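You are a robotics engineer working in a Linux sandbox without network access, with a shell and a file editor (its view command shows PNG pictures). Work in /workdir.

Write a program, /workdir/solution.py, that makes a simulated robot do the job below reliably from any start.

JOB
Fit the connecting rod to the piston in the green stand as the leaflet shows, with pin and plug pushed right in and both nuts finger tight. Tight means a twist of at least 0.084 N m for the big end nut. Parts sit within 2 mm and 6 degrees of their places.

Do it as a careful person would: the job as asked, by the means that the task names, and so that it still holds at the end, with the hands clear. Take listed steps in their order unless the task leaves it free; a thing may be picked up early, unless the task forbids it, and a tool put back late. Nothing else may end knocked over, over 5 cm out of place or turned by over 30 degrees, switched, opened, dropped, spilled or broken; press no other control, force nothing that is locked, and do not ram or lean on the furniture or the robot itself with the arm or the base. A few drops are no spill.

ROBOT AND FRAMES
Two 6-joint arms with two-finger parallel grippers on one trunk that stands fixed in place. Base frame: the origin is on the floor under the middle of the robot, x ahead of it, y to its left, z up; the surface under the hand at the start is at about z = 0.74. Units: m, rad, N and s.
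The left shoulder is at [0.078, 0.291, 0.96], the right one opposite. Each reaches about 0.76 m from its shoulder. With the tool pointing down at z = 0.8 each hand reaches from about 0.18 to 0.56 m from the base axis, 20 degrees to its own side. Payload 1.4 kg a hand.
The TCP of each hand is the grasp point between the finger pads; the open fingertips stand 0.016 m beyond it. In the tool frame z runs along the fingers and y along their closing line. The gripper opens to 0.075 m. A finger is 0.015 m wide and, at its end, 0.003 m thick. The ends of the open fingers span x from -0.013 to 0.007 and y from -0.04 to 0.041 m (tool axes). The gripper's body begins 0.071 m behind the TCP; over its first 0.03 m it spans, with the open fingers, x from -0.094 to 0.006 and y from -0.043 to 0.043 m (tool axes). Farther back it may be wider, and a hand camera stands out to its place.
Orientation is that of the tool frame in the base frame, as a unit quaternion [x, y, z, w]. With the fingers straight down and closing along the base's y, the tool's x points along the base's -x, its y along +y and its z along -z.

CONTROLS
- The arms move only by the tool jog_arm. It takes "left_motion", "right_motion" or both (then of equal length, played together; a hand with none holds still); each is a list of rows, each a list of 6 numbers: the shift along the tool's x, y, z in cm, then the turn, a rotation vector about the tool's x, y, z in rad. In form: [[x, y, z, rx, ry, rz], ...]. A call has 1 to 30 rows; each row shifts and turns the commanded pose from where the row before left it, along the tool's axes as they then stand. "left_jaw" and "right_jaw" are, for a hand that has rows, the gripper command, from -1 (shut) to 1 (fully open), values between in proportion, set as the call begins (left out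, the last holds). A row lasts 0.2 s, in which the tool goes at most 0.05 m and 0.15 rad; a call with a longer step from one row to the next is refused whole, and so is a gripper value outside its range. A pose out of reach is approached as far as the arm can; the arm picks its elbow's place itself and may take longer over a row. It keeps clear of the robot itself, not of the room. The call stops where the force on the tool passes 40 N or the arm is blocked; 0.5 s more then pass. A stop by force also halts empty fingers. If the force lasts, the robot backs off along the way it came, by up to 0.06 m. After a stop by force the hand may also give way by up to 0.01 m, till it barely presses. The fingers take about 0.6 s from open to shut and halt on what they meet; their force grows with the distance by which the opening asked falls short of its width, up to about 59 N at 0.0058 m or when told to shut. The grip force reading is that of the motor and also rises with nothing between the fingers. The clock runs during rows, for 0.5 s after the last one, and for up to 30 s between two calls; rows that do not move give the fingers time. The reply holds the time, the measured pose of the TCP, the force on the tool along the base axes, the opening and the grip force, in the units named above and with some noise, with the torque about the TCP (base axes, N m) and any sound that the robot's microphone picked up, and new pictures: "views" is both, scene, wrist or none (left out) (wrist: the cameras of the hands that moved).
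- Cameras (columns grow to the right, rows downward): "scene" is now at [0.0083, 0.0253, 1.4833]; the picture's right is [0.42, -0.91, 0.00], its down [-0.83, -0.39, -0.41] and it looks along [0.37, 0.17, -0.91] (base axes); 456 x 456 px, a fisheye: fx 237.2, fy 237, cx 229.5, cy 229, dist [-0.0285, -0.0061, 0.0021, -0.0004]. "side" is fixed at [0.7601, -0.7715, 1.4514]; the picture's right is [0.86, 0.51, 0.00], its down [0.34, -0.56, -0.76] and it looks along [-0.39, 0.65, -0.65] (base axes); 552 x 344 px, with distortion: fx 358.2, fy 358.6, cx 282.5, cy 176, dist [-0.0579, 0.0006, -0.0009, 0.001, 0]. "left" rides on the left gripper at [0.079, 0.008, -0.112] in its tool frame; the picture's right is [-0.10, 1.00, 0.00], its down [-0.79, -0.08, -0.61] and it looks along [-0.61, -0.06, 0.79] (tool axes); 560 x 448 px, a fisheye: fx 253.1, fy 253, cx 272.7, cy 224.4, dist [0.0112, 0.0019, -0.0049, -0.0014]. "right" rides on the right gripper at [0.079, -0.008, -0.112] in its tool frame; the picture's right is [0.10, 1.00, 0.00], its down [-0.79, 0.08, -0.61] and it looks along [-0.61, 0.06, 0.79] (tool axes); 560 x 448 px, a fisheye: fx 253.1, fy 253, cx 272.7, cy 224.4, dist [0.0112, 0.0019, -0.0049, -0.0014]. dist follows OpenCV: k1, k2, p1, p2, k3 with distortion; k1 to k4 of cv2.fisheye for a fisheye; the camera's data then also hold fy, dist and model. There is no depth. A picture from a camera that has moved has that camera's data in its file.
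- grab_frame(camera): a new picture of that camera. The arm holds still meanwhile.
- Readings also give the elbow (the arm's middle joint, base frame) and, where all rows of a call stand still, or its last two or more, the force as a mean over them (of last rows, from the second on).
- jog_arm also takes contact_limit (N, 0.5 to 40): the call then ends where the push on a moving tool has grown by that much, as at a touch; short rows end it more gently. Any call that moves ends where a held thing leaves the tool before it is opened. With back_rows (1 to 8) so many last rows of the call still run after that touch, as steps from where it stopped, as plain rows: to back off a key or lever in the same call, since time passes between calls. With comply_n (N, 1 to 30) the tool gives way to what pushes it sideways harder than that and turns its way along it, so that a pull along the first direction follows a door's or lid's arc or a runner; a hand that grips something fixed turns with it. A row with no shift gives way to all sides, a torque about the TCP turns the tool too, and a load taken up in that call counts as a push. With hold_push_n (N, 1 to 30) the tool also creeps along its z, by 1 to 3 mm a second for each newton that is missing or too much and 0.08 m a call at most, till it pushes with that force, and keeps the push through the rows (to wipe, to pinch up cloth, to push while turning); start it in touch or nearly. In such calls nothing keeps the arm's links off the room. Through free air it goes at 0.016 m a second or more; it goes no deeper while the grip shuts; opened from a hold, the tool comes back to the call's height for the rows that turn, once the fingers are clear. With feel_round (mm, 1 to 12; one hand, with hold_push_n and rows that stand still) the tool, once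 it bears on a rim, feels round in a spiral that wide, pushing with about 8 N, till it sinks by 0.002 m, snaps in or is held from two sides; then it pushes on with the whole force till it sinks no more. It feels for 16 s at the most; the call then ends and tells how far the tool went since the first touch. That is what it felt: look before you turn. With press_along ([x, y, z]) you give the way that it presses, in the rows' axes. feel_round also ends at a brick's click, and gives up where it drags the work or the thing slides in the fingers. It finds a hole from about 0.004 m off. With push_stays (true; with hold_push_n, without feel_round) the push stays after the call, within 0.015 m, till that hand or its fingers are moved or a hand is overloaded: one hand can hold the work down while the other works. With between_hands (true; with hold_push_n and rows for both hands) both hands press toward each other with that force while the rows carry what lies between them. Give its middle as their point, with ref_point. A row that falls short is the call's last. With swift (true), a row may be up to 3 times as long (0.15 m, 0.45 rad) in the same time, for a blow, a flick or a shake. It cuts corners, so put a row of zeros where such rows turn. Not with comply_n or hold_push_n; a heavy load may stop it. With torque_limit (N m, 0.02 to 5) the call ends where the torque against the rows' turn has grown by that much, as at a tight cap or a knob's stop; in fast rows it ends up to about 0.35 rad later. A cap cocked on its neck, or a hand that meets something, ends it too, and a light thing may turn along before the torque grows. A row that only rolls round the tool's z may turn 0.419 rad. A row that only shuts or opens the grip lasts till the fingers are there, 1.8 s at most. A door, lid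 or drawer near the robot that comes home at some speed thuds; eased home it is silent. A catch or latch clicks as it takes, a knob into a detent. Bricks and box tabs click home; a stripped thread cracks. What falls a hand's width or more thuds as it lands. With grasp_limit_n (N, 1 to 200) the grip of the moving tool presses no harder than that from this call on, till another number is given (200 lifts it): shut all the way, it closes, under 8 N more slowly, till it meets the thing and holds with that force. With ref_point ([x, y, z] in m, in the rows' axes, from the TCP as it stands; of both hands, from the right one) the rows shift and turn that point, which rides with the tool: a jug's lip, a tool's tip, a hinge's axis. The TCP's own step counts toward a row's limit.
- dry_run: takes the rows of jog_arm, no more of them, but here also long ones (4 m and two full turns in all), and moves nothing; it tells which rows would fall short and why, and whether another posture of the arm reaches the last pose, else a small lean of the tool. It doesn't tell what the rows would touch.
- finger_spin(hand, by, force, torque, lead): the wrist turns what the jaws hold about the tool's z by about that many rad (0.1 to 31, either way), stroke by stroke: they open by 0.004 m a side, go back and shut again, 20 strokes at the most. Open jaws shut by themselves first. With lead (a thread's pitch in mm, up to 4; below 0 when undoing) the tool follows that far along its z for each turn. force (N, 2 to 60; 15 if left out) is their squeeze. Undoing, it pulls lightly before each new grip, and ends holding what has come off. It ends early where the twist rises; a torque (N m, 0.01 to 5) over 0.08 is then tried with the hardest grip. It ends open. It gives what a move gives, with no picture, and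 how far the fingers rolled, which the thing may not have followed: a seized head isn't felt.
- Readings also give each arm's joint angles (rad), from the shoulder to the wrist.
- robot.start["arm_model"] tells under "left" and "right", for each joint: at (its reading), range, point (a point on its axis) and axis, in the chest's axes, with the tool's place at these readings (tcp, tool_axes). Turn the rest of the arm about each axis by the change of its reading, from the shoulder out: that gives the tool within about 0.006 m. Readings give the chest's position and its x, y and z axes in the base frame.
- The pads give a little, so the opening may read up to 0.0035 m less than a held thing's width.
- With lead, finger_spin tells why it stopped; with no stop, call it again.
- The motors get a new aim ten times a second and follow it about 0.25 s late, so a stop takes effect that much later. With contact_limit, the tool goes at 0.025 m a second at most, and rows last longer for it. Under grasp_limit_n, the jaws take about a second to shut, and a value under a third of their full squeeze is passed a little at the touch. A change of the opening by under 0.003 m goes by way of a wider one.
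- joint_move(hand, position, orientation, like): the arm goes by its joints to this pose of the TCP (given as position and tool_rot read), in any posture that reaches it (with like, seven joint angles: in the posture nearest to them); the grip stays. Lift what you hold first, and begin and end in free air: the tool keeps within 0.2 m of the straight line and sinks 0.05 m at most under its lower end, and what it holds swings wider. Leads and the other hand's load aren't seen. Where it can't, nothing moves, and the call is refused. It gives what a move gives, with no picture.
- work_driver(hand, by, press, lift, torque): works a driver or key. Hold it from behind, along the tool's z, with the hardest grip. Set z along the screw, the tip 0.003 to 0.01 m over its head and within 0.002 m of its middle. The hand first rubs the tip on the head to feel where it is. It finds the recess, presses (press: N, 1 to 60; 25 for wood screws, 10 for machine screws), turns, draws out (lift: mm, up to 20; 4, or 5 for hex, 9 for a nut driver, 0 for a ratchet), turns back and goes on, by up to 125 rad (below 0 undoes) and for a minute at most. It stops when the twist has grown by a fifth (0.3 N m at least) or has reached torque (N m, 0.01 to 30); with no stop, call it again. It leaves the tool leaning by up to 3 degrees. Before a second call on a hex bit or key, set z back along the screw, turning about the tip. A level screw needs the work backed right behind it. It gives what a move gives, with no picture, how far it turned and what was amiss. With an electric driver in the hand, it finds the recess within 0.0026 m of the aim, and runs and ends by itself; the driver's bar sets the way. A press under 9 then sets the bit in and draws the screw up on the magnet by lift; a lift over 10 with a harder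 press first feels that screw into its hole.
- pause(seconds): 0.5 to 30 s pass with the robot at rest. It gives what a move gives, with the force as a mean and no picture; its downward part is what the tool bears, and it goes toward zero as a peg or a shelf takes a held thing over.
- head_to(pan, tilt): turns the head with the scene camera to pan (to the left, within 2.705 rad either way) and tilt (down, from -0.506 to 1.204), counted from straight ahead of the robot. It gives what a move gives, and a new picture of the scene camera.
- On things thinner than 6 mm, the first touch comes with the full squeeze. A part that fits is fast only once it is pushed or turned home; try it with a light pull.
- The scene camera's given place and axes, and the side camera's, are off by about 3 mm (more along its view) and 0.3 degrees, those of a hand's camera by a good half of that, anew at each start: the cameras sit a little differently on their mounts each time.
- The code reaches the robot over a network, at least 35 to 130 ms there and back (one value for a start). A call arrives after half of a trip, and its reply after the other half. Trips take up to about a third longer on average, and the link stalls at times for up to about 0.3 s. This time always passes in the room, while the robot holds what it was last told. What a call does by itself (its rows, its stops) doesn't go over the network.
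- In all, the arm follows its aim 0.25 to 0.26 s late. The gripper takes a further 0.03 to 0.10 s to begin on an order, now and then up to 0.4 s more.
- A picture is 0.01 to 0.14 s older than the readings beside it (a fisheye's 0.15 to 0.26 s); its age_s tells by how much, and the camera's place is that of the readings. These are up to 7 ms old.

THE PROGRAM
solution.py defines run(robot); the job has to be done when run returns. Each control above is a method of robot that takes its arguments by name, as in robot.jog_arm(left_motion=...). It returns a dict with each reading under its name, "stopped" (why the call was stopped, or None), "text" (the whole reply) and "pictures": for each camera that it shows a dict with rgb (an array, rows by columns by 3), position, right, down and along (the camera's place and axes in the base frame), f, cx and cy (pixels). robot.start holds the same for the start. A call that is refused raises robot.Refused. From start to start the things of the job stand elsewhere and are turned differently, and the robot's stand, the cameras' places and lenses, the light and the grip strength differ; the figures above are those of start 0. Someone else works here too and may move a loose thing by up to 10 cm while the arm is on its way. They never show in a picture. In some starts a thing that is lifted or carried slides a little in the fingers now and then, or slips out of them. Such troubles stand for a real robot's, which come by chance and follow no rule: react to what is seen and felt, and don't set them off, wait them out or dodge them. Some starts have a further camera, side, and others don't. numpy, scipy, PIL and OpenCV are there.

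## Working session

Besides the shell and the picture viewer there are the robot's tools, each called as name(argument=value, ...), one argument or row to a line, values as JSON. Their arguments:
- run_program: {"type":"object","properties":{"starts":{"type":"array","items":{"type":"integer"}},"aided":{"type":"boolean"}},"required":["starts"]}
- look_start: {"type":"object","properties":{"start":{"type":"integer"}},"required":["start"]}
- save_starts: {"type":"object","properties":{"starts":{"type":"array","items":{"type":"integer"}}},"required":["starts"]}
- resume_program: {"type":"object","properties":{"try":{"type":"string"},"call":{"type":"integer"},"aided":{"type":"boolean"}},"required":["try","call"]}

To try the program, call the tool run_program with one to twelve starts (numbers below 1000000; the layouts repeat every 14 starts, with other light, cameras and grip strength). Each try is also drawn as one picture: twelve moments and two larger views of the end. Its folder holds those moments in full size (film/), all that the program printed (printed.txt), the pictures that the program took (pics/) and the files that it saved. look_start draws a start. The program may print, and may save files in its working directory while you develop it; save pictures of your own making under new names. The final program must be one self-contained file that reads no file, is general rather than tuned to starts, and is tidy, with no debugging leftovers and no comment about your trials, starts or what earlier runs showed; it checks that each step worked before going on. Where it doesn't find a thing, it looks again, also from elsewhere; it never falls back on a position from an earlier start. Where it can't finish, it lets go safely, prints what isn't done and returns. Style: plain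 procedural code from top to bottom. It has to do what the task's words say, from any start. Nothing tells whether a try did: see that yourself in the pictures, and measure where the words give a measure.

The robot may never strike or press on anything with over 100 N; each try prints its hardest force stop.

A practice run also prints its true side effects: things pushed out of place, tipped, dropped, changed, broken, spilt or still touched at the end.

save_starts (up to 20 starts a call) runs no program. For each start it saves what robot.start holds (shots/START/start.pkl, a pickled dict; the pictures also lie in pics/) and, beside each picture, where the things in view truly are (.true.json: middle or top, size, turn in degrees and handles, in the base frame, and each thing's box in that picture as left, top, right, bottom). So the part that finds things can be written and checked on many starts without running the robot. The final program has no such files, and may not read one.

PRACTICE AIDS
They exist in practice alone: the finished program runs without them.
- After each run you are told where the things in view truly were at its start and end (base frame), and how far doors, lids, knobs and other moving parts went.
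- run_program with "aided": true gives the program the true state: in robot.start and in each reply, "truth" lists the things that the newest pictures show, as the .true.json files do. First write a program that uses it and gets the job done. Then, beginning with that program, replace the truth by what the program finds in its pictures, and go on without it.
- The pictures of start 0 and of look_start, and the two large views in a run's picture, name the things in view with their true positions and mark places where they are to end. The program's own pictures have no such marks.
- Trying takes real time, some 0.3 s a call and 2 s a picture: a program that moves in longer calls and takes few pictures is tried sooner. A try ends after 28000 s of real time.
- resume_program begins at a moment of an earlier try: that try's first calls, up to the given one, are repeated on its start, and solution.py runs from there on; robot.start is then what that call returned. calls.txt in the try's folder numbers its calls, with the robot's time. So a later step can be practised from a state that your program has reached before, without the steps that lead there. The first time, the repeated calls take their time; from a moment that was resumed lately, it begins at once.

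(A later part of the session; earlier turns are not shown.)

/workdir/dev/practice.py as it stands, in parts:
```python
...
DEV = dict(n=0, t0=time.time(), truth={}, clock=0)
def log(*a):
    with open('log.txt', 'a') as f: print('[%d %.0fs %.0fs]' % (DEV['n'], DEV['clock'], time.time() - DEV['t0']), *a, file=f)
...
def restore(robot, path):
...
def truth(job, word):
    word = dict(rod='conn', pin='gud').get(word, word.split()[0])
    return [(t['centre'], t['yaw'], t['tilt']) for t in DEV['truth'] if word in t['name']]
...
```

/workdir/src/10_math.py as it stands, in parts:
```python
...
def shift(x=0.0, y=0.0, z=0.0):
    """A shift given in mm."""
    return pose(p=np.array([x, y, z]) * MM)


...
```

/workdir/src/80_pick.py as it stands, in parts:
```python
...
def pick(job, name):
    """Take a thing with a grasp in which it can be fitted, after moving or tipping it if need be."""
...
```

```bash
cd /workdir; cat src/30_shapes.py; grep -n "^TIP\|^CORNER" src/*.py
```

```text
# ---------------------------------------------------------------- the things of the job, in mm
# Each has the axes of the stand when it is fitted: x the way the pin goes in, y from post to post, z up.

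BORE_Z, JOINT_Z, CAP_TOP, STUD_Y, FACE_X, PITCH = 45.4, 151.4, 175.3, 26.15, -27.2, 1.25
LEAFLET_LEAN = shift(z=5) @ turn(EY * 30.3 * DEG)


def arc(radius, z, side):
    return [(-radius * np.cos(a), z + side * radius * np.sin(a)) for a in np.linspace(0, np.pi, 17)]


def stand_mesh():
    pieces = [cuboid((-42.16, 42.16), (-72, 72), (0, 13), GREEN), round_z(tube(29.1, 32.93, 13, 23), CREAM, n=40)]
    pocket = mirrored([(16.1, 127.2), (16.1, 148.42), (12.7, 148.42), (10.16, 144.2), (10.16, 135.5)])
    for side in (1, -1):
        pieces.append(cuboid((-16.17, 16.17), (side * 33.7, side * 47.43), (13, 148.42), GREEN))
        pieces.append(loft([[(x, side * y, z) for x, z in pocket] for y in (27.5, 33.7)], STEEL))
        pieces += [hexagon(10.08, 13, 19.4, STEEL, (x, side * 60.53)) for x in (-29.23, 29.23)]
    return join(*pieces)


def piston_mesh():
    def wall(radius, side):
        start = np.arcsin(13.08 / radius)
        return [(radius * np.cos(a), side * radius * np.sin(a)) for a in np.linspace(start, np.pi - start, 18)]

    crown = [(np.clip(30.12 * np.cos(a), FACE_X, -FACE_X), 30.12 * np.sin(a)) for a in np.arange(48) * np.pi / 24]
    pieces = [loft([[(x, y, z) for x, y in crown] for z in (14, 55.7)], STEEL),
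              placed(round_x(tube(0.01, 9.11, FACE_X - 0.02, FACE_X + 1), STEEL), shift(z=BORE_Z))]
    for side in (1, -1):
        skirt = wall(30.12, side) + wall(26.17, side)[::-1]
        pieces.append(loft([[(x, y, z) for x, y in skirt] for z in (55.6, 67.77)], STEEL))
        pieces.append(plate(mirrored([(12.9, 55.5), (9.13, 58.6)]), side * 10.37, side * 27.17, STEEL))
    solid = join(*pieces)
    solid["paint"][(np.abs(solid["edge"][..., 2] / MM - 55.6) < 0.2).all(1)] = UNSEEN
    return solid


def rod_mesh():
    big_end = mirrored([(33, 106), (33, 90.3), (21.2, 90.3), (10.15, 79.6)]) + arc(17.05, 106, -1)
    eye = [(8.2, 7.7), (9.3, 8.7), (12.2, 8.7), (13.35, 7.5)]
    stud = [(0.01, 106), (3.8, 106), (3.8, 145), (2.8, 146), (0.01, 146)]
    return join(plate(big_end, -9.1, 9.1, STEEL), plate(mirrored([(6.55, 9), (9.6, 79.61)]), -5.1, 5.1, STEEL),
                round_x(eye + [(r, -x) for r, x in eye[::-1]], STEEL),
                *[round_z(stud, UNSEEN, (0, y), 12) for y in (-STUD_Y, STUD_Y)])


def shell_mesh(half=-1, flange=10.2):
    side = [(14.55, 12.55), (20, 12.55), (20, flange), (16.9, flange)]
    return round_x([(r, -x) for r, x in side] + side[::-1], COPPER, half)


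def cap_mesh():
    outline = mirrored([(33, 0), (33, 23.8), (19.34, 23.8), (19.34, 16.5), (9.1, 22.8)]) + arc(16.5, 0, 1)
    holes = [round_z(tube(0.01, 4.56, 22.8, 23.81), STEEL, (0, y), 16) for y in (-STUD_Y, STUD_Y)]
    return join(plate(outline, -9.33, 9.33, STEEL), shell_mesh(1, 9.33), *holes)


def hand_mesh(gap):
    sections = [(13.84, 6.25, -6.37, 3.02), (-15, 8.31, -27.39, 6.15), (-45, 8.57, -45.38, 18.28),
                (-60, 9.55, -75.78, 23.23)]
    fingers = [loft([[(x, side * (gap / 2 + y), z) for x, y in ((a, 0), (a, thick), (b, 0.6 * thick), (b, 0))]
                     for z, a, b, thick in sections], BLACK) for side in (1, -1)]
    return join(*fingers, cuboid((-94, 2), (-46, 46), (-80, -63), UNSEEN))


MESH = dict(
    stand=stand_mesh(), piston=piston_mesh(), rod=rod_mesh(), shell=shell_mesh(), cap=cap_mesh(),
    pin=round_x([(5.4, -20.5), (7.05, -20.5), (7.9, -19.65), (7.9, 19.65), (7.05, 20.5), (5.4, 20.5)], STEEL),
    plug=round_x([(0.01, -10), (7.7, -10), (8.15, -9.5), (8.15, -3), (4.73, -3), (4.73, 8.5), (3.3, 10), (0.01, 10)],
                 COPPER),
    nut=join(hexagon(13.2, 0, 12.5, BLACK), round_z(tube(0.01, 4.85, 11.5, 12.51), BLACK, n=16)),
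    block=join(cuboid((-27.5, 27.5), (-72, 72), (0, 9), CREAM),
               *[cuboid((-12.9, 12.9), (y - 1.3, y + 1.3), (9, 12.4), CREAM) for y in (-30.9, -59.7)]),
    leaflet=join(placed(cuboid((0, 3), (-211, 211), (0, 302), CREAM), LEAFLET_LEAN),
                 cuboid((0, 193), (-211, 211), (0, 3), UNSEEN)))

# The leaflet without its blank lower margin, in front of which a part may show.
LEAFLET_MASK = join(placed(cuboid((0, 3), (-211, 211), (17, 302), UNSEEN), LEAFLET_LEAN),
                    cuboid((12, 200), (-222, 222), (0, 3), UNSEEN))

BOXES = dict(
    stand=[((-43, -72, 0), (43, 72, 20)), ((-16.5, 27.5, 0), (16.5, 47.5, 148.5)),
           ((-16.5, -47.5, 0), (16.5, -27.5, 148.5))],
    piston=[((-27.5, -30, 0), (27.5, 30, 68))],
    rod=[((-9, -12, -12), (9, 12, 82)), ((-9.5, -33, 84), (9.5, 33, 106)), ((-4, -30, 106), (4, 30, 146))],
    shell=[((-12.5, -20, -20), (12.5, 20, 0))], cap=[((-12.5, -33, 0), (12.5, 33, 24))],
    pin=[((-20.5, -8, -8), (20.5, 8, 8))], plug=[((-10, -8, -8), (10, 8, 8))],
    nut=[((-7.5, -6.5, 0), (7.5, 6.5, 12.5))], block=[((-28, -73, 0), (28, 73, 10))])


src/10_math.py:12:TIP = 13.8 * MM * EZ  # the middle of the fingertips, in the tool's frame
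src/10_math.py:13:CORNER = np.array([-6.5, 0, 15.5]) * MM  # their corner that leads when the tool leans
```

```bash
cd /workdir; cat src/60_motion.py
```

```text
# ---------------------------------------------------------------- keeping clear

# Balls (x, y, z, radius) that fill a hand's camera, its bracket, the motor and the fingers' rail, in the tool's frame.
BODY_BALLS = np.array([(84, 0, -119, 21)] + [(x, 0, -116, 8) for x in (0, 20, 40, 60)]
                      + [(-44, 0, z, 34) for z in (-100, -130, -160)]
                      + [(x, y, -78, 16) for x in (-82, -57, -32, -6) for y in (-32, 0, 32)]) * MM


def finger_balls(gap):
    rows = ((12, 1.8, -7), (4, 2, -13), (-5, 2.5, -20), (-15, 3, -27), (-29, 6, -36), (-44, 9, -46), (-60, 11, -76))
    return np.array([(x, side * (gap / 2 + r), z, r) for z, r, back in rows for side in (1, -1)
                     for x in np.linspace(back + r, 7 - r, 2 + -back // 18)]) * MM


def box_balls(name):
    """Balls that fill a thing's boxes, in its own frame."""
    balls = []
    for low, high in np.array(BOXES[kind(name)], float):
        r = (high - low).min() / 2
        rows = [np.linspace(a + r, b - r, int(np.ceil((b - a) / r / 1.2 - 0.7))) for a, b in zip(low, high)]
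        balls += [(*centre, r) for centre in itertools.product(*rows)]
    return np.array(balls) * MM


def load_balls(arm, gap):
    """The balls of a hand together with what it holds."""
    balls = np.vstack([BODY_BALLS, finger_balls(gap)])
    if not arm["holds"]:
        return balls
    held = box_balls(arm["holds"])
    return np.vstack([balls, np.c_[apply(arm["grip"], held[:, :3]), held[:, 3]]])


def arm_balls(arm, q, balls):
    """Centres and radii of the hand's balls, of balls along the links, and of the motor that juts from the wrist."""
    T, (_, places, axes) = tool_at(arm, q), skeleton(arm, q)
    hand = np.einsum("...ij,nj->...ni", T[..., :3, :3], balls[:, :3]) + T[..., None, :3, 3]
    share = np.linspace(0.2, 1, 5)[:, None]
    links = [places[..., [i], :] * (1 - share) + places[..., [i + 1], :] * share for i in (1, 2)]
    motor = places[..., [4], :] - axes[..., [4], :] * np.array([[0], [0.04], [0.075]])
    return np.concatenate([hand, *links, motor], -2), np.r_[balls[:, 3], [0.05] * 10, [0.04] * 3]


def box_room(job, centres, radii, ignore):
    """How far balls keep from the furniture and the things that no hand holds."""
    boxes = job["furniture"] + [(T, box) for name, T in job["at"].items() for box in BOXES[kind(name)]
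                                if name not in ignore and not holder(job, name)]
    room = np.ones(centres.shape[:-2])
    for T, (low, high) in boxes:
        outside = np.abs(apply(inv(T), centres) - np.add(low, high) / 2 * MM) - np.subtract(high, low) / 2 * MM
        room = np.minimum(room, (norm(np.maximum(outside, 0)) + np.minimum(outside.max(-1), 0) - radii).min(-1))
    return room


def clearance(job, arm, q, balls, ignore=(), other=None):
    """How far the arm keeps from the bench, the things on it and perhaps the other arm, at joint readings."""
    centres, radii = arm_balls(arm, q, balls)
    room = np.minimum((centres[..., 2] - BENCH - radii).min(-1) + ("bench" in ignore),
                      box_room(job, centres, radii, ignore))
    for centre, radius in zip(*arm_balls(other, other["q"], BODY_BALLS)) if other else ():
        room = np.minimum(room, (norm(centres - centre) - radii - radius - 0.03).min(-1))
    return room


def other_arm(job, arm):
    return job[HANDS[1 - HANDS.index(arm["hand"])]]


def joint_line(a, b, step):
    return np.linspace(a, b, int(np.abs((b - a) * [1.4, 1.4, 1, 1, 1, 0.8]).max() / step) + 2)[1:]


def free_path(job, arm, goal, balls, first):
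    """Joint rows to the goal that keep a margin, or as much of it as the two ends allow.

    The first attempt is straight; later ones rise and stray more and more."""
    start, random, other = arm["q"], job["random"], other_arm(job, arm)
    ends = clearance(job, arm, np.array([start, goal]), balls, (), other)
    for margin, attempt in itertools.product((0.025, 0.008), range(first, 150)):
        rise, stray = min(0.015 * attempt, 0.2) * random.uniform(0.3, 1, 2), min(0.006 * attempt, 0.35)
        bases = [[(start + goal) / 2], [start, goal], [start], [goal]][attempt % 4] if attempt else []
        vias = [np.clip(q + up * np.array([0, -3.2, 1.6, 1, 0, 0]) + random.normal(0, stray, 6),
                        *(arm["limits"] + [0.1, -0.1]).T) for q, up in zip(bases, rise)]
        legs = list(itertools.pairwise([start, *vias, goal]))
        fine = np.vstack([joint_line(a, b, 0.04) for a, b in legs])
        tips = skeleton(arm, np.vstack([start, fine]))[0][:, :3, 3]
        gone = np.cumsum(norm(np.diff(tips, axis=0)))
        need = np.minimum(ends[0] + 10 * margin * gone, ends[1] + 10 * margin * (gone[-1] - gone)) - 0.004
        near_trunk = norm(tips[:, :2]).min() < 0.24
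        if not near_trunk and (clearance(job, arm, fine, balls, (), other) >= np.minimum(need, margin)).all():
            return np.vstack([joint_line(a, b, 0.11) for a, b in legs])
    raise Unfinished("no free way for the %s arm" % arm["hand"])


# ---------------------------------------------------------------- moving

def anchor(job, arm, T):
    """Command a pose outright; rows only add to the commanded pose, which so drifts from what it is thought to be."""
    arm["command"] = T
    take_readings(job, job["robot"].joint_move(hand=arm["hand"], position=T[:3, 3].tolist(),
                                               orientation=Rotation.from_matrix(T[:3, :3]).as_quat().tolist()))


def send(job, arm, commands, gap=None, wait=0, rest=0, **options):
    """Play commanded tool poses, with still rows before and after them. False if the arm was stopped."""
    hand, rows = arm["hand"], [[0.0] * 6] * wait
    for goal in commands:
        step = between(arm["command"], goal)
        n = int(max(norm(step[:3]) / 0.048, norm(step[3:]) / 0.145)) + 1
        for i in range(n):
            R = nudge(arm["command"], step * i / n)[:3, :3]
            rows.append(np.r_[100 * step[:3] @ R / n, step[3:] @ R / n].tolist())
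        arm["command"] = goal
    rows += [[0.0] * 6] * rest
    if gap is not None:
        options[hand + "_jaw"] = float(np.clip(gap / 37.5 - 1, -1, 1))
    for first in range(0, len(rows), 30):
        reply = job["robot"].jog_arm(**{hand + "_motion": rows[first:first + 30]}, **options)
        take_readings(job, reply)
        slipped = arm["holds"] and (arm["gap"] < 6 or "left the tool" in str(reply["stopped"]))
        if slipped or reply["stopped"] or "out of reach" in reply["text"]:
            anchor(job, arm, arm["read"])
            if slipped:
                raise Slipped("the %s slipped out of the fingers" % arm["holds"])
            return False
    return True


def ways_along(arm, rows):
    """For each row of joint angles, the way in which each joint has last turned."""
    ways, way, last = [], np.zeros(6), arm["q"]
    for q in rows:
        way, last = np.clip(way + (q - last) / 0.002, -1, 1), q
        ways.append(way)
    return np.array(ways)


def run_joints(job, arm, rows, force=np.zeros(3), **options):
    """Take the joints through these angles, with the tool bearing with a force, and bring them to rest."""
    ways = ways_along(arm, rows)
    rows, ways = np.vstack([rows, [rows[-1]] * 3]) - SAG, np.vstack([ways, [ways[-1]] * 2, np.zeros(6)])
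    return send(job, arm, command_for(arm, rows, ways, force @ statics(arm, rows)[1][:, :3]), **options)


def follow(job, arm, poses, **options):
    """Take the tool through these true poses."""
    rows, spare = joints_for(arm, np.array(poses))
    if spare.min() < -0.12:
        raise Unfinished("the %s arm does not reach" % arm["hand"])
    return run_joints(job, arm, rows, **options)


def line(A, B, mm):
    """Poses from A to B, about so many mm apart."""
    step = between(A, B)
    n = int(max(norm(step[:3]), 0.1 * norm(step[3:])) / (mm * MM)) + 1
    return [nudge(A, step * (i + 1) / n) for i in range(n)]


def travel(job, arm, T, gap=None, exact=False):
    """Go to a true pose by a free way; exact if fine work is to follow."""
    goal, spare = joints_for(arm, T)
    if spare < -0.05:
        raise Unfinished("the %s arm does not reach" % arm["hand"])
    for first in (0, 5, 13):
        rows = np.vstack([arm["q"], free_path(job, arm, goal, load_balls(arm, gap or arm["gap"]), first)])
        eased = goal + np.outer([0.45, 0.15, 0.04, 0], rows[-2] - goal)
        wait = 3 if gap and gap < arm["gap"] - 3 and len(rows) < 8 else 0
        if run_joints(job, arm, np.vstack([rows[1:-1], eased]), gap=gap, wait=wait):
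            return anchor(job, arm, arm["command"]) if exact else None
    raise Unfinished("the %s arm was stopped on its way" % arm["hand"])


def step_joints(job, arm, steps, more=0.0, rest=1, **options):
    """Turn some joints by small angles; the others are left to their friction, which holds them still."""
    way = np.sign(steps)
    return send(job, arm, command_for(arm, arm["q"] + steps + more * way, way), rest=rest, **options)


def relax(job, arm, **options):
    """Let the arm stay where it is without pushing."""
    step_joints(job, arm, np.zeros((1, 6)), **options)


def point_rates(arm, point):
    """How each joint nudges the tool, told about a point of the tool's frame."""
    return carried(tool_at(arm)[:3, :3] @ point) @ statics(arm, arm["q"])[1]


def best_step(rates, error):
    """The turn of the few joints that best takes away a weighted error; each joint that turns adds its jitter."""
    def cost(step):
        return norm(error - rates @ step) ** 2 + ((rates * JITTER * (step != 0)) ** 2).sum() / 4 + 400 * step @ step

    steps, damped = [], rates.T @ rates + 400 * np.eye(6)
    for joints in (list(c) for n in (1, 2, 3) for c in itertools.combinations(range(5), n)):
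        steps.append(np.zeros(6))
        steps[-1][joints] = np.linalg.solve(damped[joints][:, joints], (error @ rates)[joints])
    return min(steps, key=cost)


def trim(job, arm, point, target, way=-EZ, along=1.2, across=1.0):
    """Bring a point of the tool to a target, to within so many mm along and across a way.

    On the way it learns the joints' friction, unless it fails, since then it may have been in touch."""
    weights = (np.eye(3) / across + np.outer(way, way) * (1 / along - 1 / across)) / MM
    friction = arm["friction"]
    for _ in range(9):
        error = weights @ (target - apply(tool_at(arm), point))
        if norm(error) < 1:
            return True
        step, q = np.clip(best_step(weights @ point_rates(arm, point)[:3], error), -0.05, 0.05), arm["q"]
        if not step_joints(job, arm, step[None]):
            break
        lacking = (step - (arm["q"] - q)) * np.sign(step)
        more = np.clip(600 * lacking, np.where(lacking > 0.6 * np.abs(step), 2.5, -4), 4)
        arm["friction"] = np.clip(arm["friction"] + more * np.array([step > 0, step < 0]), -10, 16)
    arm["friction"] = friction
    return False


def creep(job, arm, point, target, way, stages):
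    """Trim a point of the tool through stages (mm past a target, mm allowed to the side) till it meets something."""
    for mm, across in stages:
        if not trim(job, arm, point, target + mm * MM * way, way, 1.5, across):
            break


def lower(job, arm, point, mm):
    """Lower a point of the tool by the shoulder alone, which adds no sideways jitter."""
    step = np.eye(6)[1] * -mm * MM / point_rates(arm, point)[2, 1]
    step_joints(job, arm, np.linspace(0, 1, int(abs(mm) / 2.5) + 2)[1:, None] * step)


def bear(job, arm, poses, point, loads, **options):
    """Go through true poses while bearing with a load (force and torque, base axes) at a point of the tool."""
    torque = np.array(loads) @ point_rates(arm, point)
    q = joints_for(arm, np.array(poses))[0]
    return send(job, arm, command_for(arm, q, np.tanh((q - arm["q"] + torque / STIFFNESS) / 0.01), torque), **options)


def set_gap(job, arm, gap, **options):
    """Open or shut the fingers with the arm at rest."""
    relax(job, arm, gap=gap, rest=5, **options)


def rest_pose(arm):
    side = 1 if arm["hand"] == "left" else -1
    return tool_at(arm, np.array([0.95 * side, 0.05, 1.5, 1.35, 0, 0]))


def park(job, arm):
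    if norm(between(tool_at(arm), rest_pose(arm))[:3]) > 0.03:
        travel(job, arm, rest_pose(arm))
```

```bash
cd /workdir; cat src/70_find.py
```

```text
# ---------------------------------------------------------------- finding things

RACK = dict(pin=shift(0, 49.3, 17.7), plug=shift(1.3, 4.2, 17.7))


def on_bench(mm, degrees):
    """Covariance of a thing that rests on something level."""
    return spread([mm, mm, 0.3], [0.3, 0.3, degrees])


def scene_view(job, pan):
    """A picture from the head's camera, with the arms out of the way and the robot itself masked."""
    chest, trunk = job["furniture"][0]
    robot = [placed(cuboid(*zip(*trunk), UNSEEN), chest)]
    for hand in HANDS:
        park(job, job[hand])
        robot += [cuboid(*np.add.outer(centre, [-radius, radius]) / MM, UNSEEN)
                  for centre, radius in zip(*arm_balls(job[hand], job[hand]["q"], BODY_BALLS))]
    job["robot"].head_to(pan=float(pan), tilt=0.9)
    picture = job["robot"].grab_frame(camera="scene")["pictures"]["scene"]
    return dict(make_view(picture, stated_pose(picture)), masks=[join(*robot)])


def find_stand(job):
    solid = join(MESH["stand"], MESH["piston"])
    for pan in (0, -0.5, 0.5, -1, 1):
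        view = scene_view(job, pan)
        area = (turn(EZ * pan) @ shift(520, 0, BENCH / MM), (0.27, 0.5))
        guesses = [T for _, T in spot(view, "stand", [], area, RESTS["stand"])[:3]]
        T, score = best_fit(view, solid, guesses, spread([12, 12, 0.01], [0.01, 0.01, 6]), [], job["random"], 12)
        if score > 0.55:
            T = T if T[:2, 0] @ T[:2, 3] > 0 else T @ turn(EZ * np.pi)
            believe(job, "stand", T, spread(0, 0))
            believe(job, "piston", T, spread([0.4, 0.4, 0.1], [0.1, 0.1, 2]))
            job["furniture"].append((T, ((290, -1500, 0), (400, 1500, 600))))  # the wall behind the bench
            return
    raise Unfinished("the green stand was not found")


def find_leaflet(job):
    """The leaflet stands close to the work, so the arms must know where."""
    stand = job["at"]["stand"]
    for aside in (-0.1, 0.2, -0.4):
        view = scene_view(job, bearing(stand[:3, 3]) + aside)
        facing = [(pose(stand[:3, :3]) @ turn(-EZ * 30 * DEG), 70)]
        guesses = [T for _, T in spot(view, "leaflet", others(job), (stand @ shift(600), (0.5, 1.0)), facing)]
        T, score = best_fit(view, MESH["leaflet"], guesses, spread([25, 25, 0.01], [0.01, 0.01, 6]),
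                            others(job), job["random"], 40)
        if score > 0.5:
            job["leaflet"] = placed(LEAFLET_MASK, T)
            job["furniture"] += [(T @ LEAFLET_LEAN, ((-3, -215, 0), (20, 215, 305))),
                                 (T, ((0, -215, 0), (195, 215, 8)))]
            return
    raise Unfinished("the leaflet was not found")


def work_area(job):
    return job["at"]["stand"] @ shift(-70), (0.29, 0.5)


def block_area(job):
    return job["at"]["block"] @ shift(z=9), (0.027, 0.071)


def rests(job, name):
    """The ways in which a thing may be resting."""
    return RESTS[kind(name)] if name in job["fallen"] else RESTS[kind(name)][:1]


def survey(job, names):
    """Look over the bench with the head's camera and note where these loose things lie now."""
    stand = job["at"]["stand"]
    view = scene_view(job, bearing(stand[:3, 3]) + job["random"].uniform(-0.15, 0.15))
    known = [job["leaflet"]] + [placed(MESH[kind(n)], T) for n, T in job["at"].items() if n not in names]
    plainest_first = ["block", "rod", "shell", "cap", "pin", "plug", "nut"]
    for name in sorted(names, key=lambda n: (plainest_first.index(kind(n)), n in job["fallen"])):
        sort = kind(name)
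        found = [T for score, T in spot(view, sort, known, work_area(job), rests(job, name)) if score > SPOTTED[sort]]
        same = [T for T in found if name in job["at"] and norm(middle(name, T) - middle(name, job["at"][name])) < 0.014]
        if found and not same:
            believe(job, name, fit([view], MESH[sort], found[0], on_bench(6, 8), known, (3, 2, 2))[0], on_bench(5, 15))
        log('survey', name, len(found), len(same), job['at'][name][:3, 3] * 1e3 if name in job['at'] else None)
        if name in job["at"]:
            known.append(placed(MESH[sort], job["at"][name]))
        known += [placed(MESH[sort], T) for T in same[:1]]


def middle(name, T):
    edges = MESH[kind(name)]["edge"]
    return apply(T, (edges.min((0, 1)) + edges.max((0, 1))) / 2)


def viewpoint(job, arm, point, direction, distance, name=None, margin=0.025):
    """A free tool pose whose camera sees a point from about this direction and distance, and how far off that is."""
    random, n = job["random"], 1500
    R = tool_axes((bearing(point, arm["base"]) + random.uniform(-1.5, 1.5, n))[:, None],
                  random.uniform(-0.3, 1.3, (n, 1)), random.normal(0, 0.25, (n, 1)))
    sight_line = R @ rot(-EY * 18 * DEG) @ EZ
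    away = distance * np.exp(np.abs(random.normal(0, 0.3, n)))
    eye = point - sight_line * away[:, None]
    T = pose(R, eye - R @ arm["mount"][:3, 3])
    q, spare = joints_for(arm, T)
    cost = norm(sight_line - unit(direction)) + 1.5 * np.log(away / distance) + 0.1 * norm(q[:, 4:])
    best = [i for i in np.argsort(cost) if spare[i] > 0.1 and T[i, 0, 3] > 0.22][:200]
    hiding = join(job["leaflet"], placed(join(MESH["stand"], MESH["piston"]), job["at"]["stand"]))
    for i, room in zip(best, clearance(job, arm, q[best], load_balls(arm, 75))):
        if room > margin and (name == "stand" or not hidden(eye[i], point + 0.004 * np.eye(3), hiding).any()):
            return T[i], cost[i]
    return None, np.inf


def calibrate(job, arm):
    """Learn where the camera sits from the fingers in its picture, and the arm's errors from views of the stand."""
    views = []
    for gap in (40, 75):
        set_gap(job, arm, gap)
        views.append((dict(look(job, arm), T=arm["mount"], masks=[], only=BLACK), arm["gap"]))
    doubt = spread([1.5, 1.5, 3], 0.17, carried(-arm["mount"][:3, 3]) @ both(arm["mount"][:3, :3]))
    for view, gap in views:
        fingers, _, score = fit([view], hand_mesh(gap), np.eye(4), doubt, reaches=(10, 7, 5, 3, 2, 2))
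        log('mount', gap, fingers[:3, 3] * 1e3, score)
    arm["mount"] = inv(fingers) @ arm["mount"]
    stand, seen = job["at"]["stand"], 0
    centre = apply(stand, [0, 0, 0.075])
    for aside, down, distance in ((0, 45, 0.28), (25, 30, 0.22), (-30, 50, 0.22), (-25, 15, 0.21), (30, 55, 0.2),
                                  (35, 15, 0.2), (0, 65, 0.22), (0, 20, 0.19)):
        heading = (bearing(centre, arm["base"]) + bearing(stand[:3, 0])) / 2 + aside * DEG
        T, _ = viewpoint(job, arm, centre, rot(EZ * heading) @ rot(EY * down * DEG) @ EX, distance, "stand",
                         0.025 if seen else 0.05)
        if T is not None:
            travel(job, arm, T)
            seen += sight(job, look(job, arm), "stand")
    arm["ready"] = seen >= 4


def lowest(name, T):
    return apply(T, MESH[kind(name)]["edge"])[..., 2].min()


def resting_fit(job, view, name, area, rest, support=None):
    """The best pose of a thing that rests in this way in an area of the bench or of a support, and its score."""
    sort, solid = kind(name), MESH[kind(name)]
    known, slack = others(job, name, support) + [job["leaflet"]], spread([3, 3, 1.5], [0.01, 0.01, 8])
    spotted = [T for score, T in spot(view, sort, known, area, [rest])[:2] if score > 0.2]
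    if not spotted:
        return None, 0
    shade, view = paint_maps(view, sort, known, area)[0], clearest(view, name, spotted[0])

    def turned(yaws):
        return [turn(EZ * yaw * DEG, middle(name, T)) @ T for T in spotted for yaw in yaws]

    guesses = turned(np.arange(0, max(rest[1], 180), 22.5) if sort in ("shell", "nut") else [0])
    guesses += [spotted[0] @ shift(y=y) for y in (-28, -14, 14, 28) if sort == "block"]  # the pin hides one end of it
    T, score = best_fit(view, solid, guesses, slack, known, job["random"], 3, shade)
    if score < 0.65:
        guesses = [T] + [search(view, solid, guess, 4 * slack, known)[0] for guess in turned((-6, 0, 6))[:3]]
        T, score = best_fit(view, solid, guesses, slack, known, job["random"], 5, shade)
    if 0.3 < score < 0.6 and name in job["fallen"] and sort not in ("plug", "nut"):
        leaning, better = best_fit(view, solid, [T], spread(2, 9), known, job["random"], 20, shade)
        T, score = (leaning, better - 0.1) if better > score + 0.15 else (T, score)
    return pose(T[:3, :3], on_level(view, project(view, T[:3, 3]), T[2, 3] + area[0][2, 3] - lowest(name, T))), score


def recognise(job, view, name, reach):
    """Find a loose thing anew in a hand's picture, within a reach of where it was believed to be."""
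    sort, fallen = kind(name), name in job["fallen"]
    areas = {None: (pose(p=[*middle(name, job["at"][name])[:2], BENCH]), (reach, reach))}
    if fallen and name != "block" and norm((job["at"].get("block", shift()) - job["at"][name])[:2, 3]) < reach + 0.05:
        sight(job, view, "block")
        areas["block"] = block_area(job)
    T, score = max((resting_fit(job, view, name, area, rest, support) for support, area in areas.items()
                    for rest in rests(job, name)), key=lambda found: found[1])
    log('recognise', name, len(areas), score)
    least = 0.3 if sort == "pin" else 0.45  # the pin mirrors the bench, so its outline is faint
    if score < least:
        return False
    if sort in ("block", "pin") and T[:3, 0] @ job["at"]["stand"][:3, 0] < 0:
        T = T @ HALF_TURN
    rocking = dict(shell=[8, 0, 0], plug=[0, 8, 0]).get(sort, 0)
    believe(job, name, T, on_bench(2, 3) + spread(0, rocking, both(T[:3, :3])) + fallen * spread(0.7, 1))
    return sight(job, view, name, least - 0.05)


def close_view(job, point, distance, slant=0):
    """A picture of a point on the bench from above, or from one of several slants. None if no hand gets there."""
    direction = -EZ + 0.7 * bool(slant) * rot(EZ * 2.1 * slant) @ EX
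    choices = [(*viewpoint(job, arm, point, direction, distance), arm) for arm in ready_arms(job)]
    T, _, arm = min(choices, key=lambda choice: choice[1], default=(None, None, None))
    if T is None:
        return None
    travel(job, use(job, arm), T, gap=75)
    return look(job, arm)


def ready_arms(job):
    return [job[hand] for hand in HANDS if job[hand]["ready"]]


def use(job, arm):
    """Clear the other arm out of this one's way."""
    park(job, other_arm(job, arm))
    return arm


def raised(job, name):
    return lowest(name, job["at"][name]) > BENCH + 0.005


def racked(job, name):
    """Whether a part is taken to lie in its rails on the block."""
    if name not in RACK or name in job["fitted"]:
        return False
    if name not in job["at"]:
        return True
    T = inv(job["at"].get("block", shift()) @ RACK[name]) @ job["at"][name]
    in_rails = norm(T[:2, 3] * [0.4, 1]) < 0.006 and T[0, 0] > 0.95
    return raised(job, name) and (in_rails or name not in job["fallen"])


def loose(job):
    """The things that lie free on the bench itself."""
    return [name for name in THINGS[2:] if name not in job["fitted"] and not racked(job, name)]


def lose(job, name, point):
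    """Note that a thing may lie any way up; it is first looked for below a point."""
    job["fallen"].append(name)
    believe(job, name, pose(p=[*point[:2], BENCH]) @ RESTS[kind(name)][0][0], on_bench(5, 15))


def seek(job, name, slant=0):
    """Look for a thing about where it is believed to be, first widely if it has fallen. Returns the view of it."""
    for reach in [0.16] * (name in job["fallen"]) + [0.16 if name in ("rod", "block") else 0.07]:
        distance = 0.14 + 0.45 * reach + 0.02 * slant
        view = name in job["at"] and close_view(job, middle(name, job["at"][name]), distance, slant)
        if not (view and recognise(job, view, name, reach)):
            return None
    return view


def find_in_rails(job, name):
    """Find the pin or the plug on the block. Empty rails have much the same edges, so its shade is checked too."""
    for slant in range(2):
        view = seek(job, "block", slant) or locate(job, "block")
        for part in RACK:
            if part == name or racked(job, part):
                T = job["at"]["block"] @ RACK[part]
                believe(job, part, T, spread([3.5, 1.5, 0.5], [0.5, 0.5, 1], both(T[:3, :3])) * 4 ** slant)
        if sight(job, view, name):
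            shade = paint_maps(aimed(job, view), name, [], block_area(job))[0]
            if shade[covered(view, [placed(MESH[name], job["at"][name])], 0)].mean() > 0.38:
                return view
    return lose(job, name, job["at"][name][:3, 3])


def locate(job, name):
    """Find a loose thing exactly: where it is believed to be, where the head sees it, or anywhere on the bench."""
    view = racked(job, name) and find_in_rails(job, name)
    for slant in range(3):
        view = view or seek(job, name, slant)
        if view:
            return view
        survey(job, loose(job))
    spots = apply(job["at"]["stand"], list(itertools.product((-0.23, -0.09, 0.05), np.linspace(-0.4, 0.4, 6), [0])))
    last = job["at"].get(name, job["at"]["stand"])[:3, 3]
    for point in spots[np.argsort(norm(spots - last))]:
        lose(job, name, point)
        view = seek(job, name)
        if view:
            return view
    del job["at"][name]
    raise Unfinished("the %s was not found" % name)
```

```bash
cd /workdir; ls runs | tail -30; for d in runs/04[4-8]_* runs/050_*; do if [ -f $d/log.txt ]; then echo -n "$d: "; awk '/plan plug/{p=1} /grasp plug/{p=0} p&&/shut/{printf "%s | ", $0}' $d/log.txt | cut -c1-230; echo; fi; done
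```

```text
046_start160
047_start160
048_start165
048_start166
048_start167
048_start168
048_start169
048_start170
048_start171
048_start172
048_start173
048_start174
048_start175
048_start176
049_start177
049_start178
049_start179
049_start180
049_start181
049_start182
049_start183
049_start184
049_start185
049_start186
049_start187
049_start188
050_start156
050_start170
050_start184
050_start188
runs/044_start140: [530 1262s 1539s]   shut 14.399999999999999 [-0.5 -0.1 -0.3] | 

runs/044_start141: [158 327s 482s]   shut 14.399999999999999 [ 0.2  0.5 -0.7] | 

runs/044_start142: [198 377s 552s]   shut 13.899999999999999 [-0.1 -0.  -0.5] | 

runs/044_start143: [159 303s 465s]   shut 14.399999999999999 [-0.8  0.6  0.3] | 

runs/044_start144: [151 281s 441s]   shut 14.399999999999999 [-0.1  0.9 -0. ] | 

runs/044_start145: [188 362s 541s]   shut 14.5 [-0.3  0.2 -0.4] | 

runs/044_start146: [197 376s 552s]   shut 14.5 [-1.4  1.  -0.1] | 

runs/044_start147: [230 451s 663s]   shut 14.5 [-0.5 -3.2  0.5] | 

runs/044_start148: [188 381s 556s]   shut 14.399999999999999 [-0.4  0.5 -0. ] | 

runs/044_start149: [196 403s 575s]   shut 14.3 [-0.5  0.2 -0.2] | 

runs/044_start150: [154 310s 480s]   shut 14.6 [0.2 1.3 0. ] | 

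runs/044_start152: [172 352s 517s]   shut 14.399999999999999 [-0.2 -0.5  0.5] | 

runs/045_start153: [184 374s 515s]   shut 14.3 [ 0.7  1.5 -0.4] | 

runs/045_start154: [193 399s 558s]   shut 14.399999999999999 [-0.6  0.3  0.1] | 

runs/045_start155: [176 359s 520s]   shut 18.599999999999998 [-3.6  2.   2.3] | [181 366s 527s]   shut 14.6 [-0.6 -0.3 -0.9] | 

runs/045_start156: [184 372s 513s]   shut 14.399999999999999 [-0.8 -0.  -0.6] | 

runs/045_start157: [194 422s 640s]   shut 14.399999999999999 [-0.8 -0.2 -0.1] | 

runs/045_start158: [175 334s 480s]   shut 14.3 [-0.2 -0.2 -0.1] | 

runs/045_start159: [153 316s 451s]   shut 14.399999999999999 [ 0.  -0.4 -0.4] | 

runs/045_start160: [193 420s 586s]   shut 14.399999999999999 [-1.  -0.7 -0.1] | 

runs/045_start161: [179 369s 491s]   shut 14.399999999999999 [-0.8  0.3  0.5] | 

runs/045_start162: [186 386s 522s]   shut 14.399999999999999 [-0.7 -0.2  0.3] | 

runs/045_start163: [197 426s 560s]   shut 14.399999999999999 [-0.9 -1.4 -0.2] | 

runs/045_start164: [157 304s 443s]   shut 14.399999999999999 [-0.9  0.8  0.1] | 

runs/046_start160: 
runs/047_start160: 
runs/048_start165: [165 352s 504s]   shut 14.399999999999999 [-0.7  0.1  0.3] | 

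runs/048_start166: [164 340s 488s]   shut 14.3 [ 0.1  0.9 -0.3] | 

runs/048_start167: [188 412s 587s]   shut 14.399999999999999 [ 0.2  0.6 -0.2] | 

runs/048_start168: [167 349s 497s]   shut 14.3 [ 0.6  0.3 -0.4] | 

runs/048_start169: [209 409s 569s]   shut 14.399999999999999 [-1.   0.6 -0.3] | 

runs/048_start170: [215 407s 563s]   shut 14.399999999999999 [ 0.   0.9 -0.4] | 

runs/048_start171: [198 424s 615s]   shut 14.399999999999999 [ 0.   0.4 -0.5] | 

runs/048_start172: [182 327s 491s]   shut 14.5 [0.1 0.8 0.2] | 

runs/048_start173: [167 325s 487s]   shut 14.399999999999999 [-0.3  0.9 -0.3] | 

runs/048_start174: [162 348s 505s]   shut 14.399999999999999 [-0.8  0.6  0.4] | 

runs/048_start175: [162 341s 493s]   shut 14.200000000000001 [-0.3  0.   0.3] | 

runs/048_start176: [192 405s 578s]   shut 14.399999999999999 [-0.3 -0.6  0.1] | 

runs/050_start156: [175 332s 438s]   shut 14.200000000000001 [ 1.   0.5 -0.2] | 

runs/050_start170: [199 374s 485s]   shut 14.399999999999999 [-0.5 -1.1 -0.2] | 

runs/050_start184: [169 338s 460s]   shut 14.3 [-0.8  0.1 -0.1] | 

runs/050_start188: [200 396s 550s]   shut 14.5 [-0.2 -0.6 -0.1] | 
```

```bash
cd /workdir; cat dev/practice.py dev/x14.py dev/x5.py dev/build.sh dev/final.sh; ls runs/050_start184 | grep -v '^p[0-9]' ; grep -n "checkpoint\|CHECK" runs/050_start184/log.txt | head; grep -n "def make_job" -A22 src/*.py
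```

```text
import pickle, time, os, copy
np.set_printoptions(precision=1, suppress=True, linewidth=200)
DEV = dict(n=0, t0=time.time(), truth={}, clock=0)
def log(*a):
    with open('log.txt', 'a') as f: print('[%d %.0fs %.0fs]' % (DEV['n'], DEV['clock'], time.time() - DEV['t0']), *a, file=f)
def state(job): return copy.deepcopy({k: v for k, v in job.items() if k != 'robot'})
class Spy:
    def __init__(s, robot): s.r = robot; s.start = robot.start; s.Refused = robot.Refused
    def __getattr__(s, name):
        def call(**kw):
            if time.time() - DEV['t0'] > DEV.get('limit', 4800): raise RuntimeError('dev time limit')
            r = getattr(s.r, name)(**kw); DEV['n'] += 1
            if 'clock' in r: DEV['clock'] = r['clock']; DEV['last'] = r
            if 'clock' in r and 'job' in DEV: trace(DEV['job'], name, kw, r)
            if r.get('truth'): DEV['truth'] = r['truth']
            if r.get('pictures') and 'job' in DEV:
                pickle.dump(dict(pictures=r['pictures'], truth=r.get('truth'), job=state(DEV['job'])), open('p%04d.pkl' % DEV['n'], 'wb'))
            extra = [l for l in r['text'].split('\n') if not l.startswith(('left_', 'right_', 'clock', 'chest', 'head pan', 'left joints allow', 'right joints allow', 'stops so far')) and l] if name != 'grab_frame' and name != 'head_to' else []
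            if r['stopped'] or extra: log('NOTE', name, r['stopped'], ' | '.join(extra)[:300])
            return r
        return call
_make_job = make_job
def make_job(robot):
    DEV['job'] = _make_job(Spy(robot)); return DEV['job']
def checkpoint(job, name):
    pickle.dump(dict(state(job), n=DEV['n']), open('ck_%d.pkl' % DEV['n'], 'wb')); log('CHECKPOINT', name)
_search = search
def search(view, solid, guess, cov, masks):
    r = _search(view, solid, guess, cov, masks)
    log('  fit', [k for k in MESH if MESH[k] is solid], '%.2f' % r[2], between(guess, r[0]) * 1e3)
    return r
_trim = trim
def trim(job, arm, point, target, *a, **k):
    n = DEV['n']; r = _trim(job, arm, point, target, *a, **k); log('  trim', r, DEV['n'] - n, (apply(tool_at(arm), point) - target) * 1e3); return r
def restore(robot, path):
    job = make_job(robot) if 'arm_model' in robot.start and len(robot.start.get('pictures', ())) > 2 else dict(robot=Spy(robot))
    job.update(pickle.load(open('/workdir/runs/' + path, 'rb'))); DEV['job'] = job; DEV['n'] = job.pop('n', 0)
    for h in HANDS: job[h].setdefault('friction', np.zeros((2, 6)))
    job.setdefault('fallen', [])
    if 'tried' not in job: job.update(tried=[], bringer={}); job['furniture'].append((shift(z=960), ((-200, -450, -185), (178, 450, -95))))
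    for h, s in (('left', [-1, 1, 1, 1, -1, -1]), ('right', [1] * 6)):
        if 'sense' not in job[h]: job[h].update(sense=np.array(s), zeros=[np.array([0, 0, -.24, .24, -s[4] * np.pi / 2, 0])] * 5)
    return job
def lag(arm): return 'lag %s' % (arm['lag'] * 1e3)


def truth(job, word):
    word = dict(rod='conn', pin='gud').get(word, word.split()[0])
    return [(t['centre'], t['yaw'], t['tilt']) for t in DEV['truth'] if word in t['name']]
def force(arm):
    r = DEV['last']; return np.array(r.get(arm['hand'] + '_mean force', r[arm['hand'] + '_ft_force']))
import traceback
def guarded(f):
    def run(robot):
        try: f(robot)
        except Exception: log(traceback.format_exc())
    return run
def trace(job, name, kw, r):
    h = DEV['hand'] = next((k.split('_')[0] for k in kw if k.endswith('_motion')), DEV.get('hand', 'left'))
    if 'stand' not in job.get('at', ()): return
    arm = job[h]; m = motor_angles(dict(arm, zeros=list(arm['zeros'])), r); e = ideal_joints(arm, arm['command'])[0] - m; q = m - windup(arm, m, e)[0]; T = inv(job['at']['stand']) @ tool_at(arm, q)
    f = lambda v, p='%.0f': ' '.join(p % x for x in v)
    with open('trace.txt', 'a') as o:
        print(DEV['n'], name[0] + str(len(kw.get(h + '_motion', ''))), h[0], 'tip', f(apply(T, TIP) * 1e3, '%.1f'), '| dq', f((q - arm['q']) * 1e3), '| e', f(e * 1e3),
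              '| g %.1f %.0f' % (r[h + '_finger_gap'] * 1e3, r[h + '_finger_force']), '| F', f(r.get(h + '_mean force', r[h + '_ft_force'])), file=o)
DEV['limit'] = 900
_fit_part = fit_part
def fit_part(job, name):
    if name == 'shell': raise RuntimeError('early stop')
    _fit_part(job, name)
run = guarded(run)
run = guarded(run)
#!/bin/bash
cd /workdir; cat src/*.py "$@" > solution.py; python3 -c "import ast;ast.parse(open('solution.py').read())" && wc -l solution.py
#!/bin/bash
cd /workdir; cat src/*.py | grep -v "^ *log(\|^ *checkpoint(" | python3 -c "import sys;print(sys.stdin.read().rstrip())" > solution.py; python3 -c "import ast;ast.parse(open('solution.py').read())" && wc -l solution.py; python3 dev/names.py solution.py; awk 'length>120{print FILENAME": "FNR": "length}' solution.py
calls.txt
ck_102.pkl
ck_124.pkl
ck_158.pkl
ck_171.pkl
ck_223.pkl
ck_52.pkl
ck_80.pkl
film
film.png
log.txt
pics
printed.txt
solution.py
trace.txt
27:[52 120s 181s] CHECKPOINT cal
45:[80 185s 256s] CHECKPOINT rod
64:[102 224s 313s] CHECKPOINT rodin
65:[102 224s 313s] CHECKPOINT roddone
80:[124 268s 361s] CHECKPOINT pin
104:[158 316s 434s] CHECKPOINT pindone
116:[171 340s 466s] CHECKPOINT plug
148:[223 413s 572s] CHECKPOINT plugin
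149:[223 413s 572s] CHECKPOINT plugdone
src/55_belief.py:63:def make_job(robot):
src/55_belief.py-64-    variance = np.r_[ERROR_SPREAD, ERROR_SPREAD, np.zeros(6 * len(THINGS))] ** 2
src/55_belief.py-65-    trunk = (pose(p=robot.start["chest position"]), ((-200, -450, -185), (178, 450, -95)))
src/55_belief.py-66-    job = dict(robot=robot, cov=np.diag(variance), at={}, furniture=[trunk], fitted=[], fallen=[], tried=[], bringer={},
src/55_belief.py-67-               random=np.random.default_rng(0))
src/55_belief.py-68-    for hand in HANDS:
src/55_belief.py-69-        job[hand] = make_arm(robot.start, hand)
src/55_belief.py-70-        job[hand]["mount"] = inv(read_pose(robot.start, hand)) @ stated_pose(robot.start["pictures"][hand])
src/55_belief.py-71-    take_readings(job, robot.start)
src/55_belief.py-72-    return job
src/55_belief.py-73-
src/55_belief.py-74-
src/55_belief.py-75-def holder(job, name):
src/55_belief.py-76-    return next((job[hand] for hand in HANDS if job[hand]["holds"] == name), None)
src/55_belief.py-77-
src/55_belief.py-78-
src/55_belief.py-79-def where(job, name):
src/55_belief.py-80-    arm = holder(job, name)
src/55_belief.py-81-    return tool_at(arm) @ arm["grip"] if arm else job["at"][name]
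src/55_belief.py-82-
src/55_belief.py-83-
src/55_belief.py-84-def believe(job, name, T, covariance):
src/55_belief.py-85-    """Start afresh with a thing that no hand holds."""
```

```bash
cd /workdir; cat > dev/x15.py <<'EOF'
BIAS = (0, 0, -2.5)
DEV['limit'] = 300
_hover = hover
def hover(job, name, plan):
    r = _hover(job, name, plan)
    log('HOVER', r, truth(job, 'plug'), truth(job, 'block'))
    job['at'][name] = job['at'][name] @ shift(*BIAS)
    return r
@guarded
def run(robot):
    job = restore(robot, '050_start184/ck_158.pkl')
    job.setdefault('allowance', np.zeros(3))
    pick(job, 'plug')
    log('PICKED', truth(job, 'plug'))
EOF
dev/build.sh dev/practice.py dev/x15.py
```

```text
2225 solution.py
```

resume_program(
  try="050_start184",
  call=158,
  aided=true,
)

```text
start 184: the program ran to its end; ended at 316 s after 0 calls; force stops 0; side effects: none; picture: runs/051_start184/film.png
truly, at the start (base frame, m): connecting rod middle [0.411, 0.254, 0.749], turned -76.0 degrees; gudgeon pin middle [0.365, -0.002, 0.758], turned -65.0 degrees; pin plug middle [0.385, -0.043, 0.758], turned -65.0 degrees; bearing shell middle [0.309, 0.02, 0.75], turned -62.0 degrees; rod cap middle [0.493, 0.14, 0.752], turned 133.0 degrees; big end nut middle [0.551, -0.01, 0.746], turned -55.0 degrees; big end nut middle [0.621, -0.073, 0.746], turned 149.0 degrees; pin block middle [0.386, -0.047, 0.747], turned -65.0 degrees; engine piston middle [0.57, 0.1, 0.781], turned -90.0 degrees
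truly, at the end (base frame, m): connecting rod middle [0.57, 0.1, 0.852], turned 90.0 degrees; gudgeon pin middle [0.566, 0.1, 0.786], turned -91.0 degrees; pin plug middle [0.386, -0.044, 0.758], turned -65.0 degrees; bearing shell middle [0.309, 0.02, 0.75], turned -62.0 degrees; rod cap middle [0.493, 0.14, 0.752], turned 133.0 degrees; big end nut middle [0.551, -0.01, 0.746], turned -55.0 degrees; big end nut middle [0.621, -0.073, 0.746], turned 149.0 degrees; engine piston middle [0.57, 0.1, 0.781], turned -91.0 degrees; pin block middle [0.387, -0.048, 0.747], turned -65.0 degrees; leaflet middle [0.791, -0.142, 0.873], turned -91.0 degrees
```

```bash
cd /workdir; d=$(ls -d runs/* | tail -1); echo $d; cut -c1-200 $d/log.txt | grep -v "  fit" | head -80
```

```text
runs/051_start184
[158 0s 352s] Traceback (most recent call last):
  File "solution.py", line 2201, in run
    try: f(robot)
         ~^^^^^^^
  File "solution.py", line 2224, in run
    pick(job, 'plug')
    ~~~~^^^^^^^^^^^^^
  File "solution.py", line 1696, in pick
    locate(job, name)
    ~~~~~~^^^^^^^^^^^
  File "solution.py", line 1429, in locate
    view = racked(job, name) and find_in_rails(job, name)
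                                 ~~~~~~~~~~~~~^^^^^^^^^^^
  File "solution.py", line 1415, in find_in_rails
    view = seek(job, "block", slant) or locate(job, "block")
           ~~~~^^^^^^^^^^^^^^^^^^^^^
  File "solution.py", line 1406, in seek
    view = name in job["at"] and close_view(job, middle(name, job["at"][name]), distance, slant)
                                 ~~~~~~~~~~^^^^^^^^^^^^^^^^^^^^^^^^^^^^^^^^^^^^^^^^^^^^^^^^^^^^^
  File "solution.py", line 1362, in close_view
    travel(job, use(job, arm), T, gap=75)
    ~~~~~~^^^^^^^^^^^^^^^^^^^^^^^^^^^^^^^
  File "solution.py", line 1084, in travel
    if run_joints(job, arm, np.vstack([rows[1:-1], eased]), gap=gap, wait=wait):
       ~~~~~~~~~~^^^^^^^^^^^^^^^^^^^^^^^^^^^^^^^^^^^^^^^^^^^^^^^^^^^^^^^^^^^^^^
  File "solution.py", line 1057, in run_joints
    return send(job, arm, command_for(arm, rows, ways, force @ statics(arm, rows)[1][:, :3]), **options)
  File "solution.py", line 1033, in send
    reply = job["robot"].jog_arm(**{hand + "_motion": rows[first:first + 30]}, **options)
  File "solution.py", line 2157, in call
    if time.time() - DEV['t0'] > DEV.get('limit', 4800): raise RuntimeError('dev time limit')
                                                         ^^^^^^^^^^^^^^^^^^^^^^^^^^^^^^^^^^^^
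RuntimeError: dev time limit
```

```bash
cd /workdir; sed -i "s/^    job = restore/    DEV['t0'] = time.time()\n    job = restore/" dev/x15.py; sed -i "s/DEV\['limit'\] = 300/DEV['limit'] = 130/" dev/x15.py; dev/build.sh dev/practice.py dev/x15.py
```

```text
2226 solution.py
```

resume_program(
  try="050_start184",
  call=158,
  aided=true,
)

```text
start 184: the program ran to its end; ended at 381 s after 51 calls; force stops 0; side effects: cr plug is still touched; picture: runs/052_start184/film.png
truly, at the start (base frame, m): connecting rod middle [0.411, 0.254, 0.749], turned -76.0 degrees; gudgeon pin middle [0.365, -0.002, 0.758], turned -65.0 degrees; pin plug middle [0.385, -0.043, 0.758], turned -65.0 degrees; bearing shell middle [0.309, 0.02, 0.75], turned -62.0 degrees; rod cap middle [0.493, 0.14, 0.752], turned 133.0 degrees; big end nut middle [0.551, -0.01, 0.746], turned -55.0 degrees; big end nut middle [0.621, -0.073, 0.746], turned 149.0 degrees; pin block middle [0.386, -0.047, 0.747], turned -65.0 degrees; engine piston middle [0.57, 0.1, 0.781], turned -90.0 degrees
truly, at the end (base frame, m): connecting rod middle [0.57, 0.1, 0.852], turned 90.0 degrees; pin plug middle [0.389, -0.043, 0.789], turned -66.0 degrees; bearing shell middle [0.309, 0.02, 0.75], turned -62.0 degrees; rod cap middle [0.493, 0.14, 0.752], turned 133.0 degrees; big end nut middle [0.551, -0.01, 0.746], turned -55.0 degrees; big end nut middle [0.621, -0.073, 0.746], turned 149.0 degrees; pin block middle [0.387, -0.047, 0.747], turned -65.0 degrees; engine piston middle [0.57, 0.1, 0.781], turned -91.0 degrees; leaflet middle [0.791, -0.142, 0.873], turned -91.0 degrees
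```

```bash
cd /workdir; d=$(ls -d runs/* | tail -1); echo $d; cut -c1-200 $d/log.txt | grep -v "  fit" | head -60; sed -i "s/^BIAS = .*/BIAS = (4, 0, 0)/" dev/x15.py; dev/build.sh dev/practice.py dev/x15.py
```

```text
runs/052_start184
[160 320s 8s] recognise block 1 0.90927035
[160 320s 8s] plan plug right 0.5 None 0.5259980962555935
[165 330s 21s] HOVER True [([0.386, -0.044, 0.758], -65.0, 90)] [([0.387, -0.048, 0.747], -65.0, 0)]
[175 342s 35s]   trim False 9 [2.1 1.7 2.4]
[185 352s 48s]   trim False 9 [1.6 2.4 2.4]
[186 355s 51s]   shut 18.5 [-3.2  1.8 -0.2]
[196 366s 65s]   trim False 9 [0.5 0.9 1.3]
[206 376s 78s]   trim False 9 [0.8 1.1 1.7]
[207 378s 82s]   shut 14.3 [-2.1  0.3 -1.3]
[208 381s 85s] grasp plug right 14.3 [2.1 0.  1.3 0.  0.  0. ]
[209 381s 87s] PICKED [([0.389, -0.043, 0.789], -66.0, 92)]
2226 solution.py
```

resume_program(
  try="050_start184",
  call=158,
  aided=true,
)

```text
start 184: the program ran to its end; ended at 364 s after 30 calls; force stops 0; side effects: cr plug is still touched; picture: runs/053_start184/film.png
truly, at the start (base frame, m): connecting rod middle [0.411, 0.254, 0.749], turned -76.0 degrees; gudgeon pin middle [0.365, -0.002, 0.758], turned -65.0 degrees; pin plug middle [0.385, -0.043, 0.758], turned -65.0 degrees; bearing shell middle [0.309, 0.02, 0.75], turned -62.0 degrees; rod cap middle [0.493, 0.14, 0.752], turned 133.0 degrees; big end nut middle [0.551, -0.01, 0.746], turned -55.0 degrees; big end nut middle [0.621, -0.073, 0.746], turned 149.0 degrees; pin block middle [0.386, -0.047, 0.747], turned -65.0 degrees; engine piston middle [0.57, 0.1, 0.781], turned -90.0 degrees
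truly, at the end (base frame, m): connecting rod middle [0.57, 0.1, 0.852], turned 90.0 degrees; pin plug middle [0.39, -0.042, 0.788], turned -66.0 degrees; bearing shell middle [0.309, 0.02, 0.75], turned -62.0 degrees; rod cap middle [0.493, 0.14, 0.752], turned 133.0 degrees; big end nut middle [0.551, -0.01, 0.746], turned -55.0 degrees; big end nut middle [0.621, -0.073, 0.746], turned 149.0 degrees; pin block middle [0.386, -0.047, 0.747], turned -65.0 degrees; engine piston middle [0.57, 0.1, 0.781], turned -91.0 degrees; leaflet middle [0.791, -0.142, 0.873], turned -91.0 degrees
```

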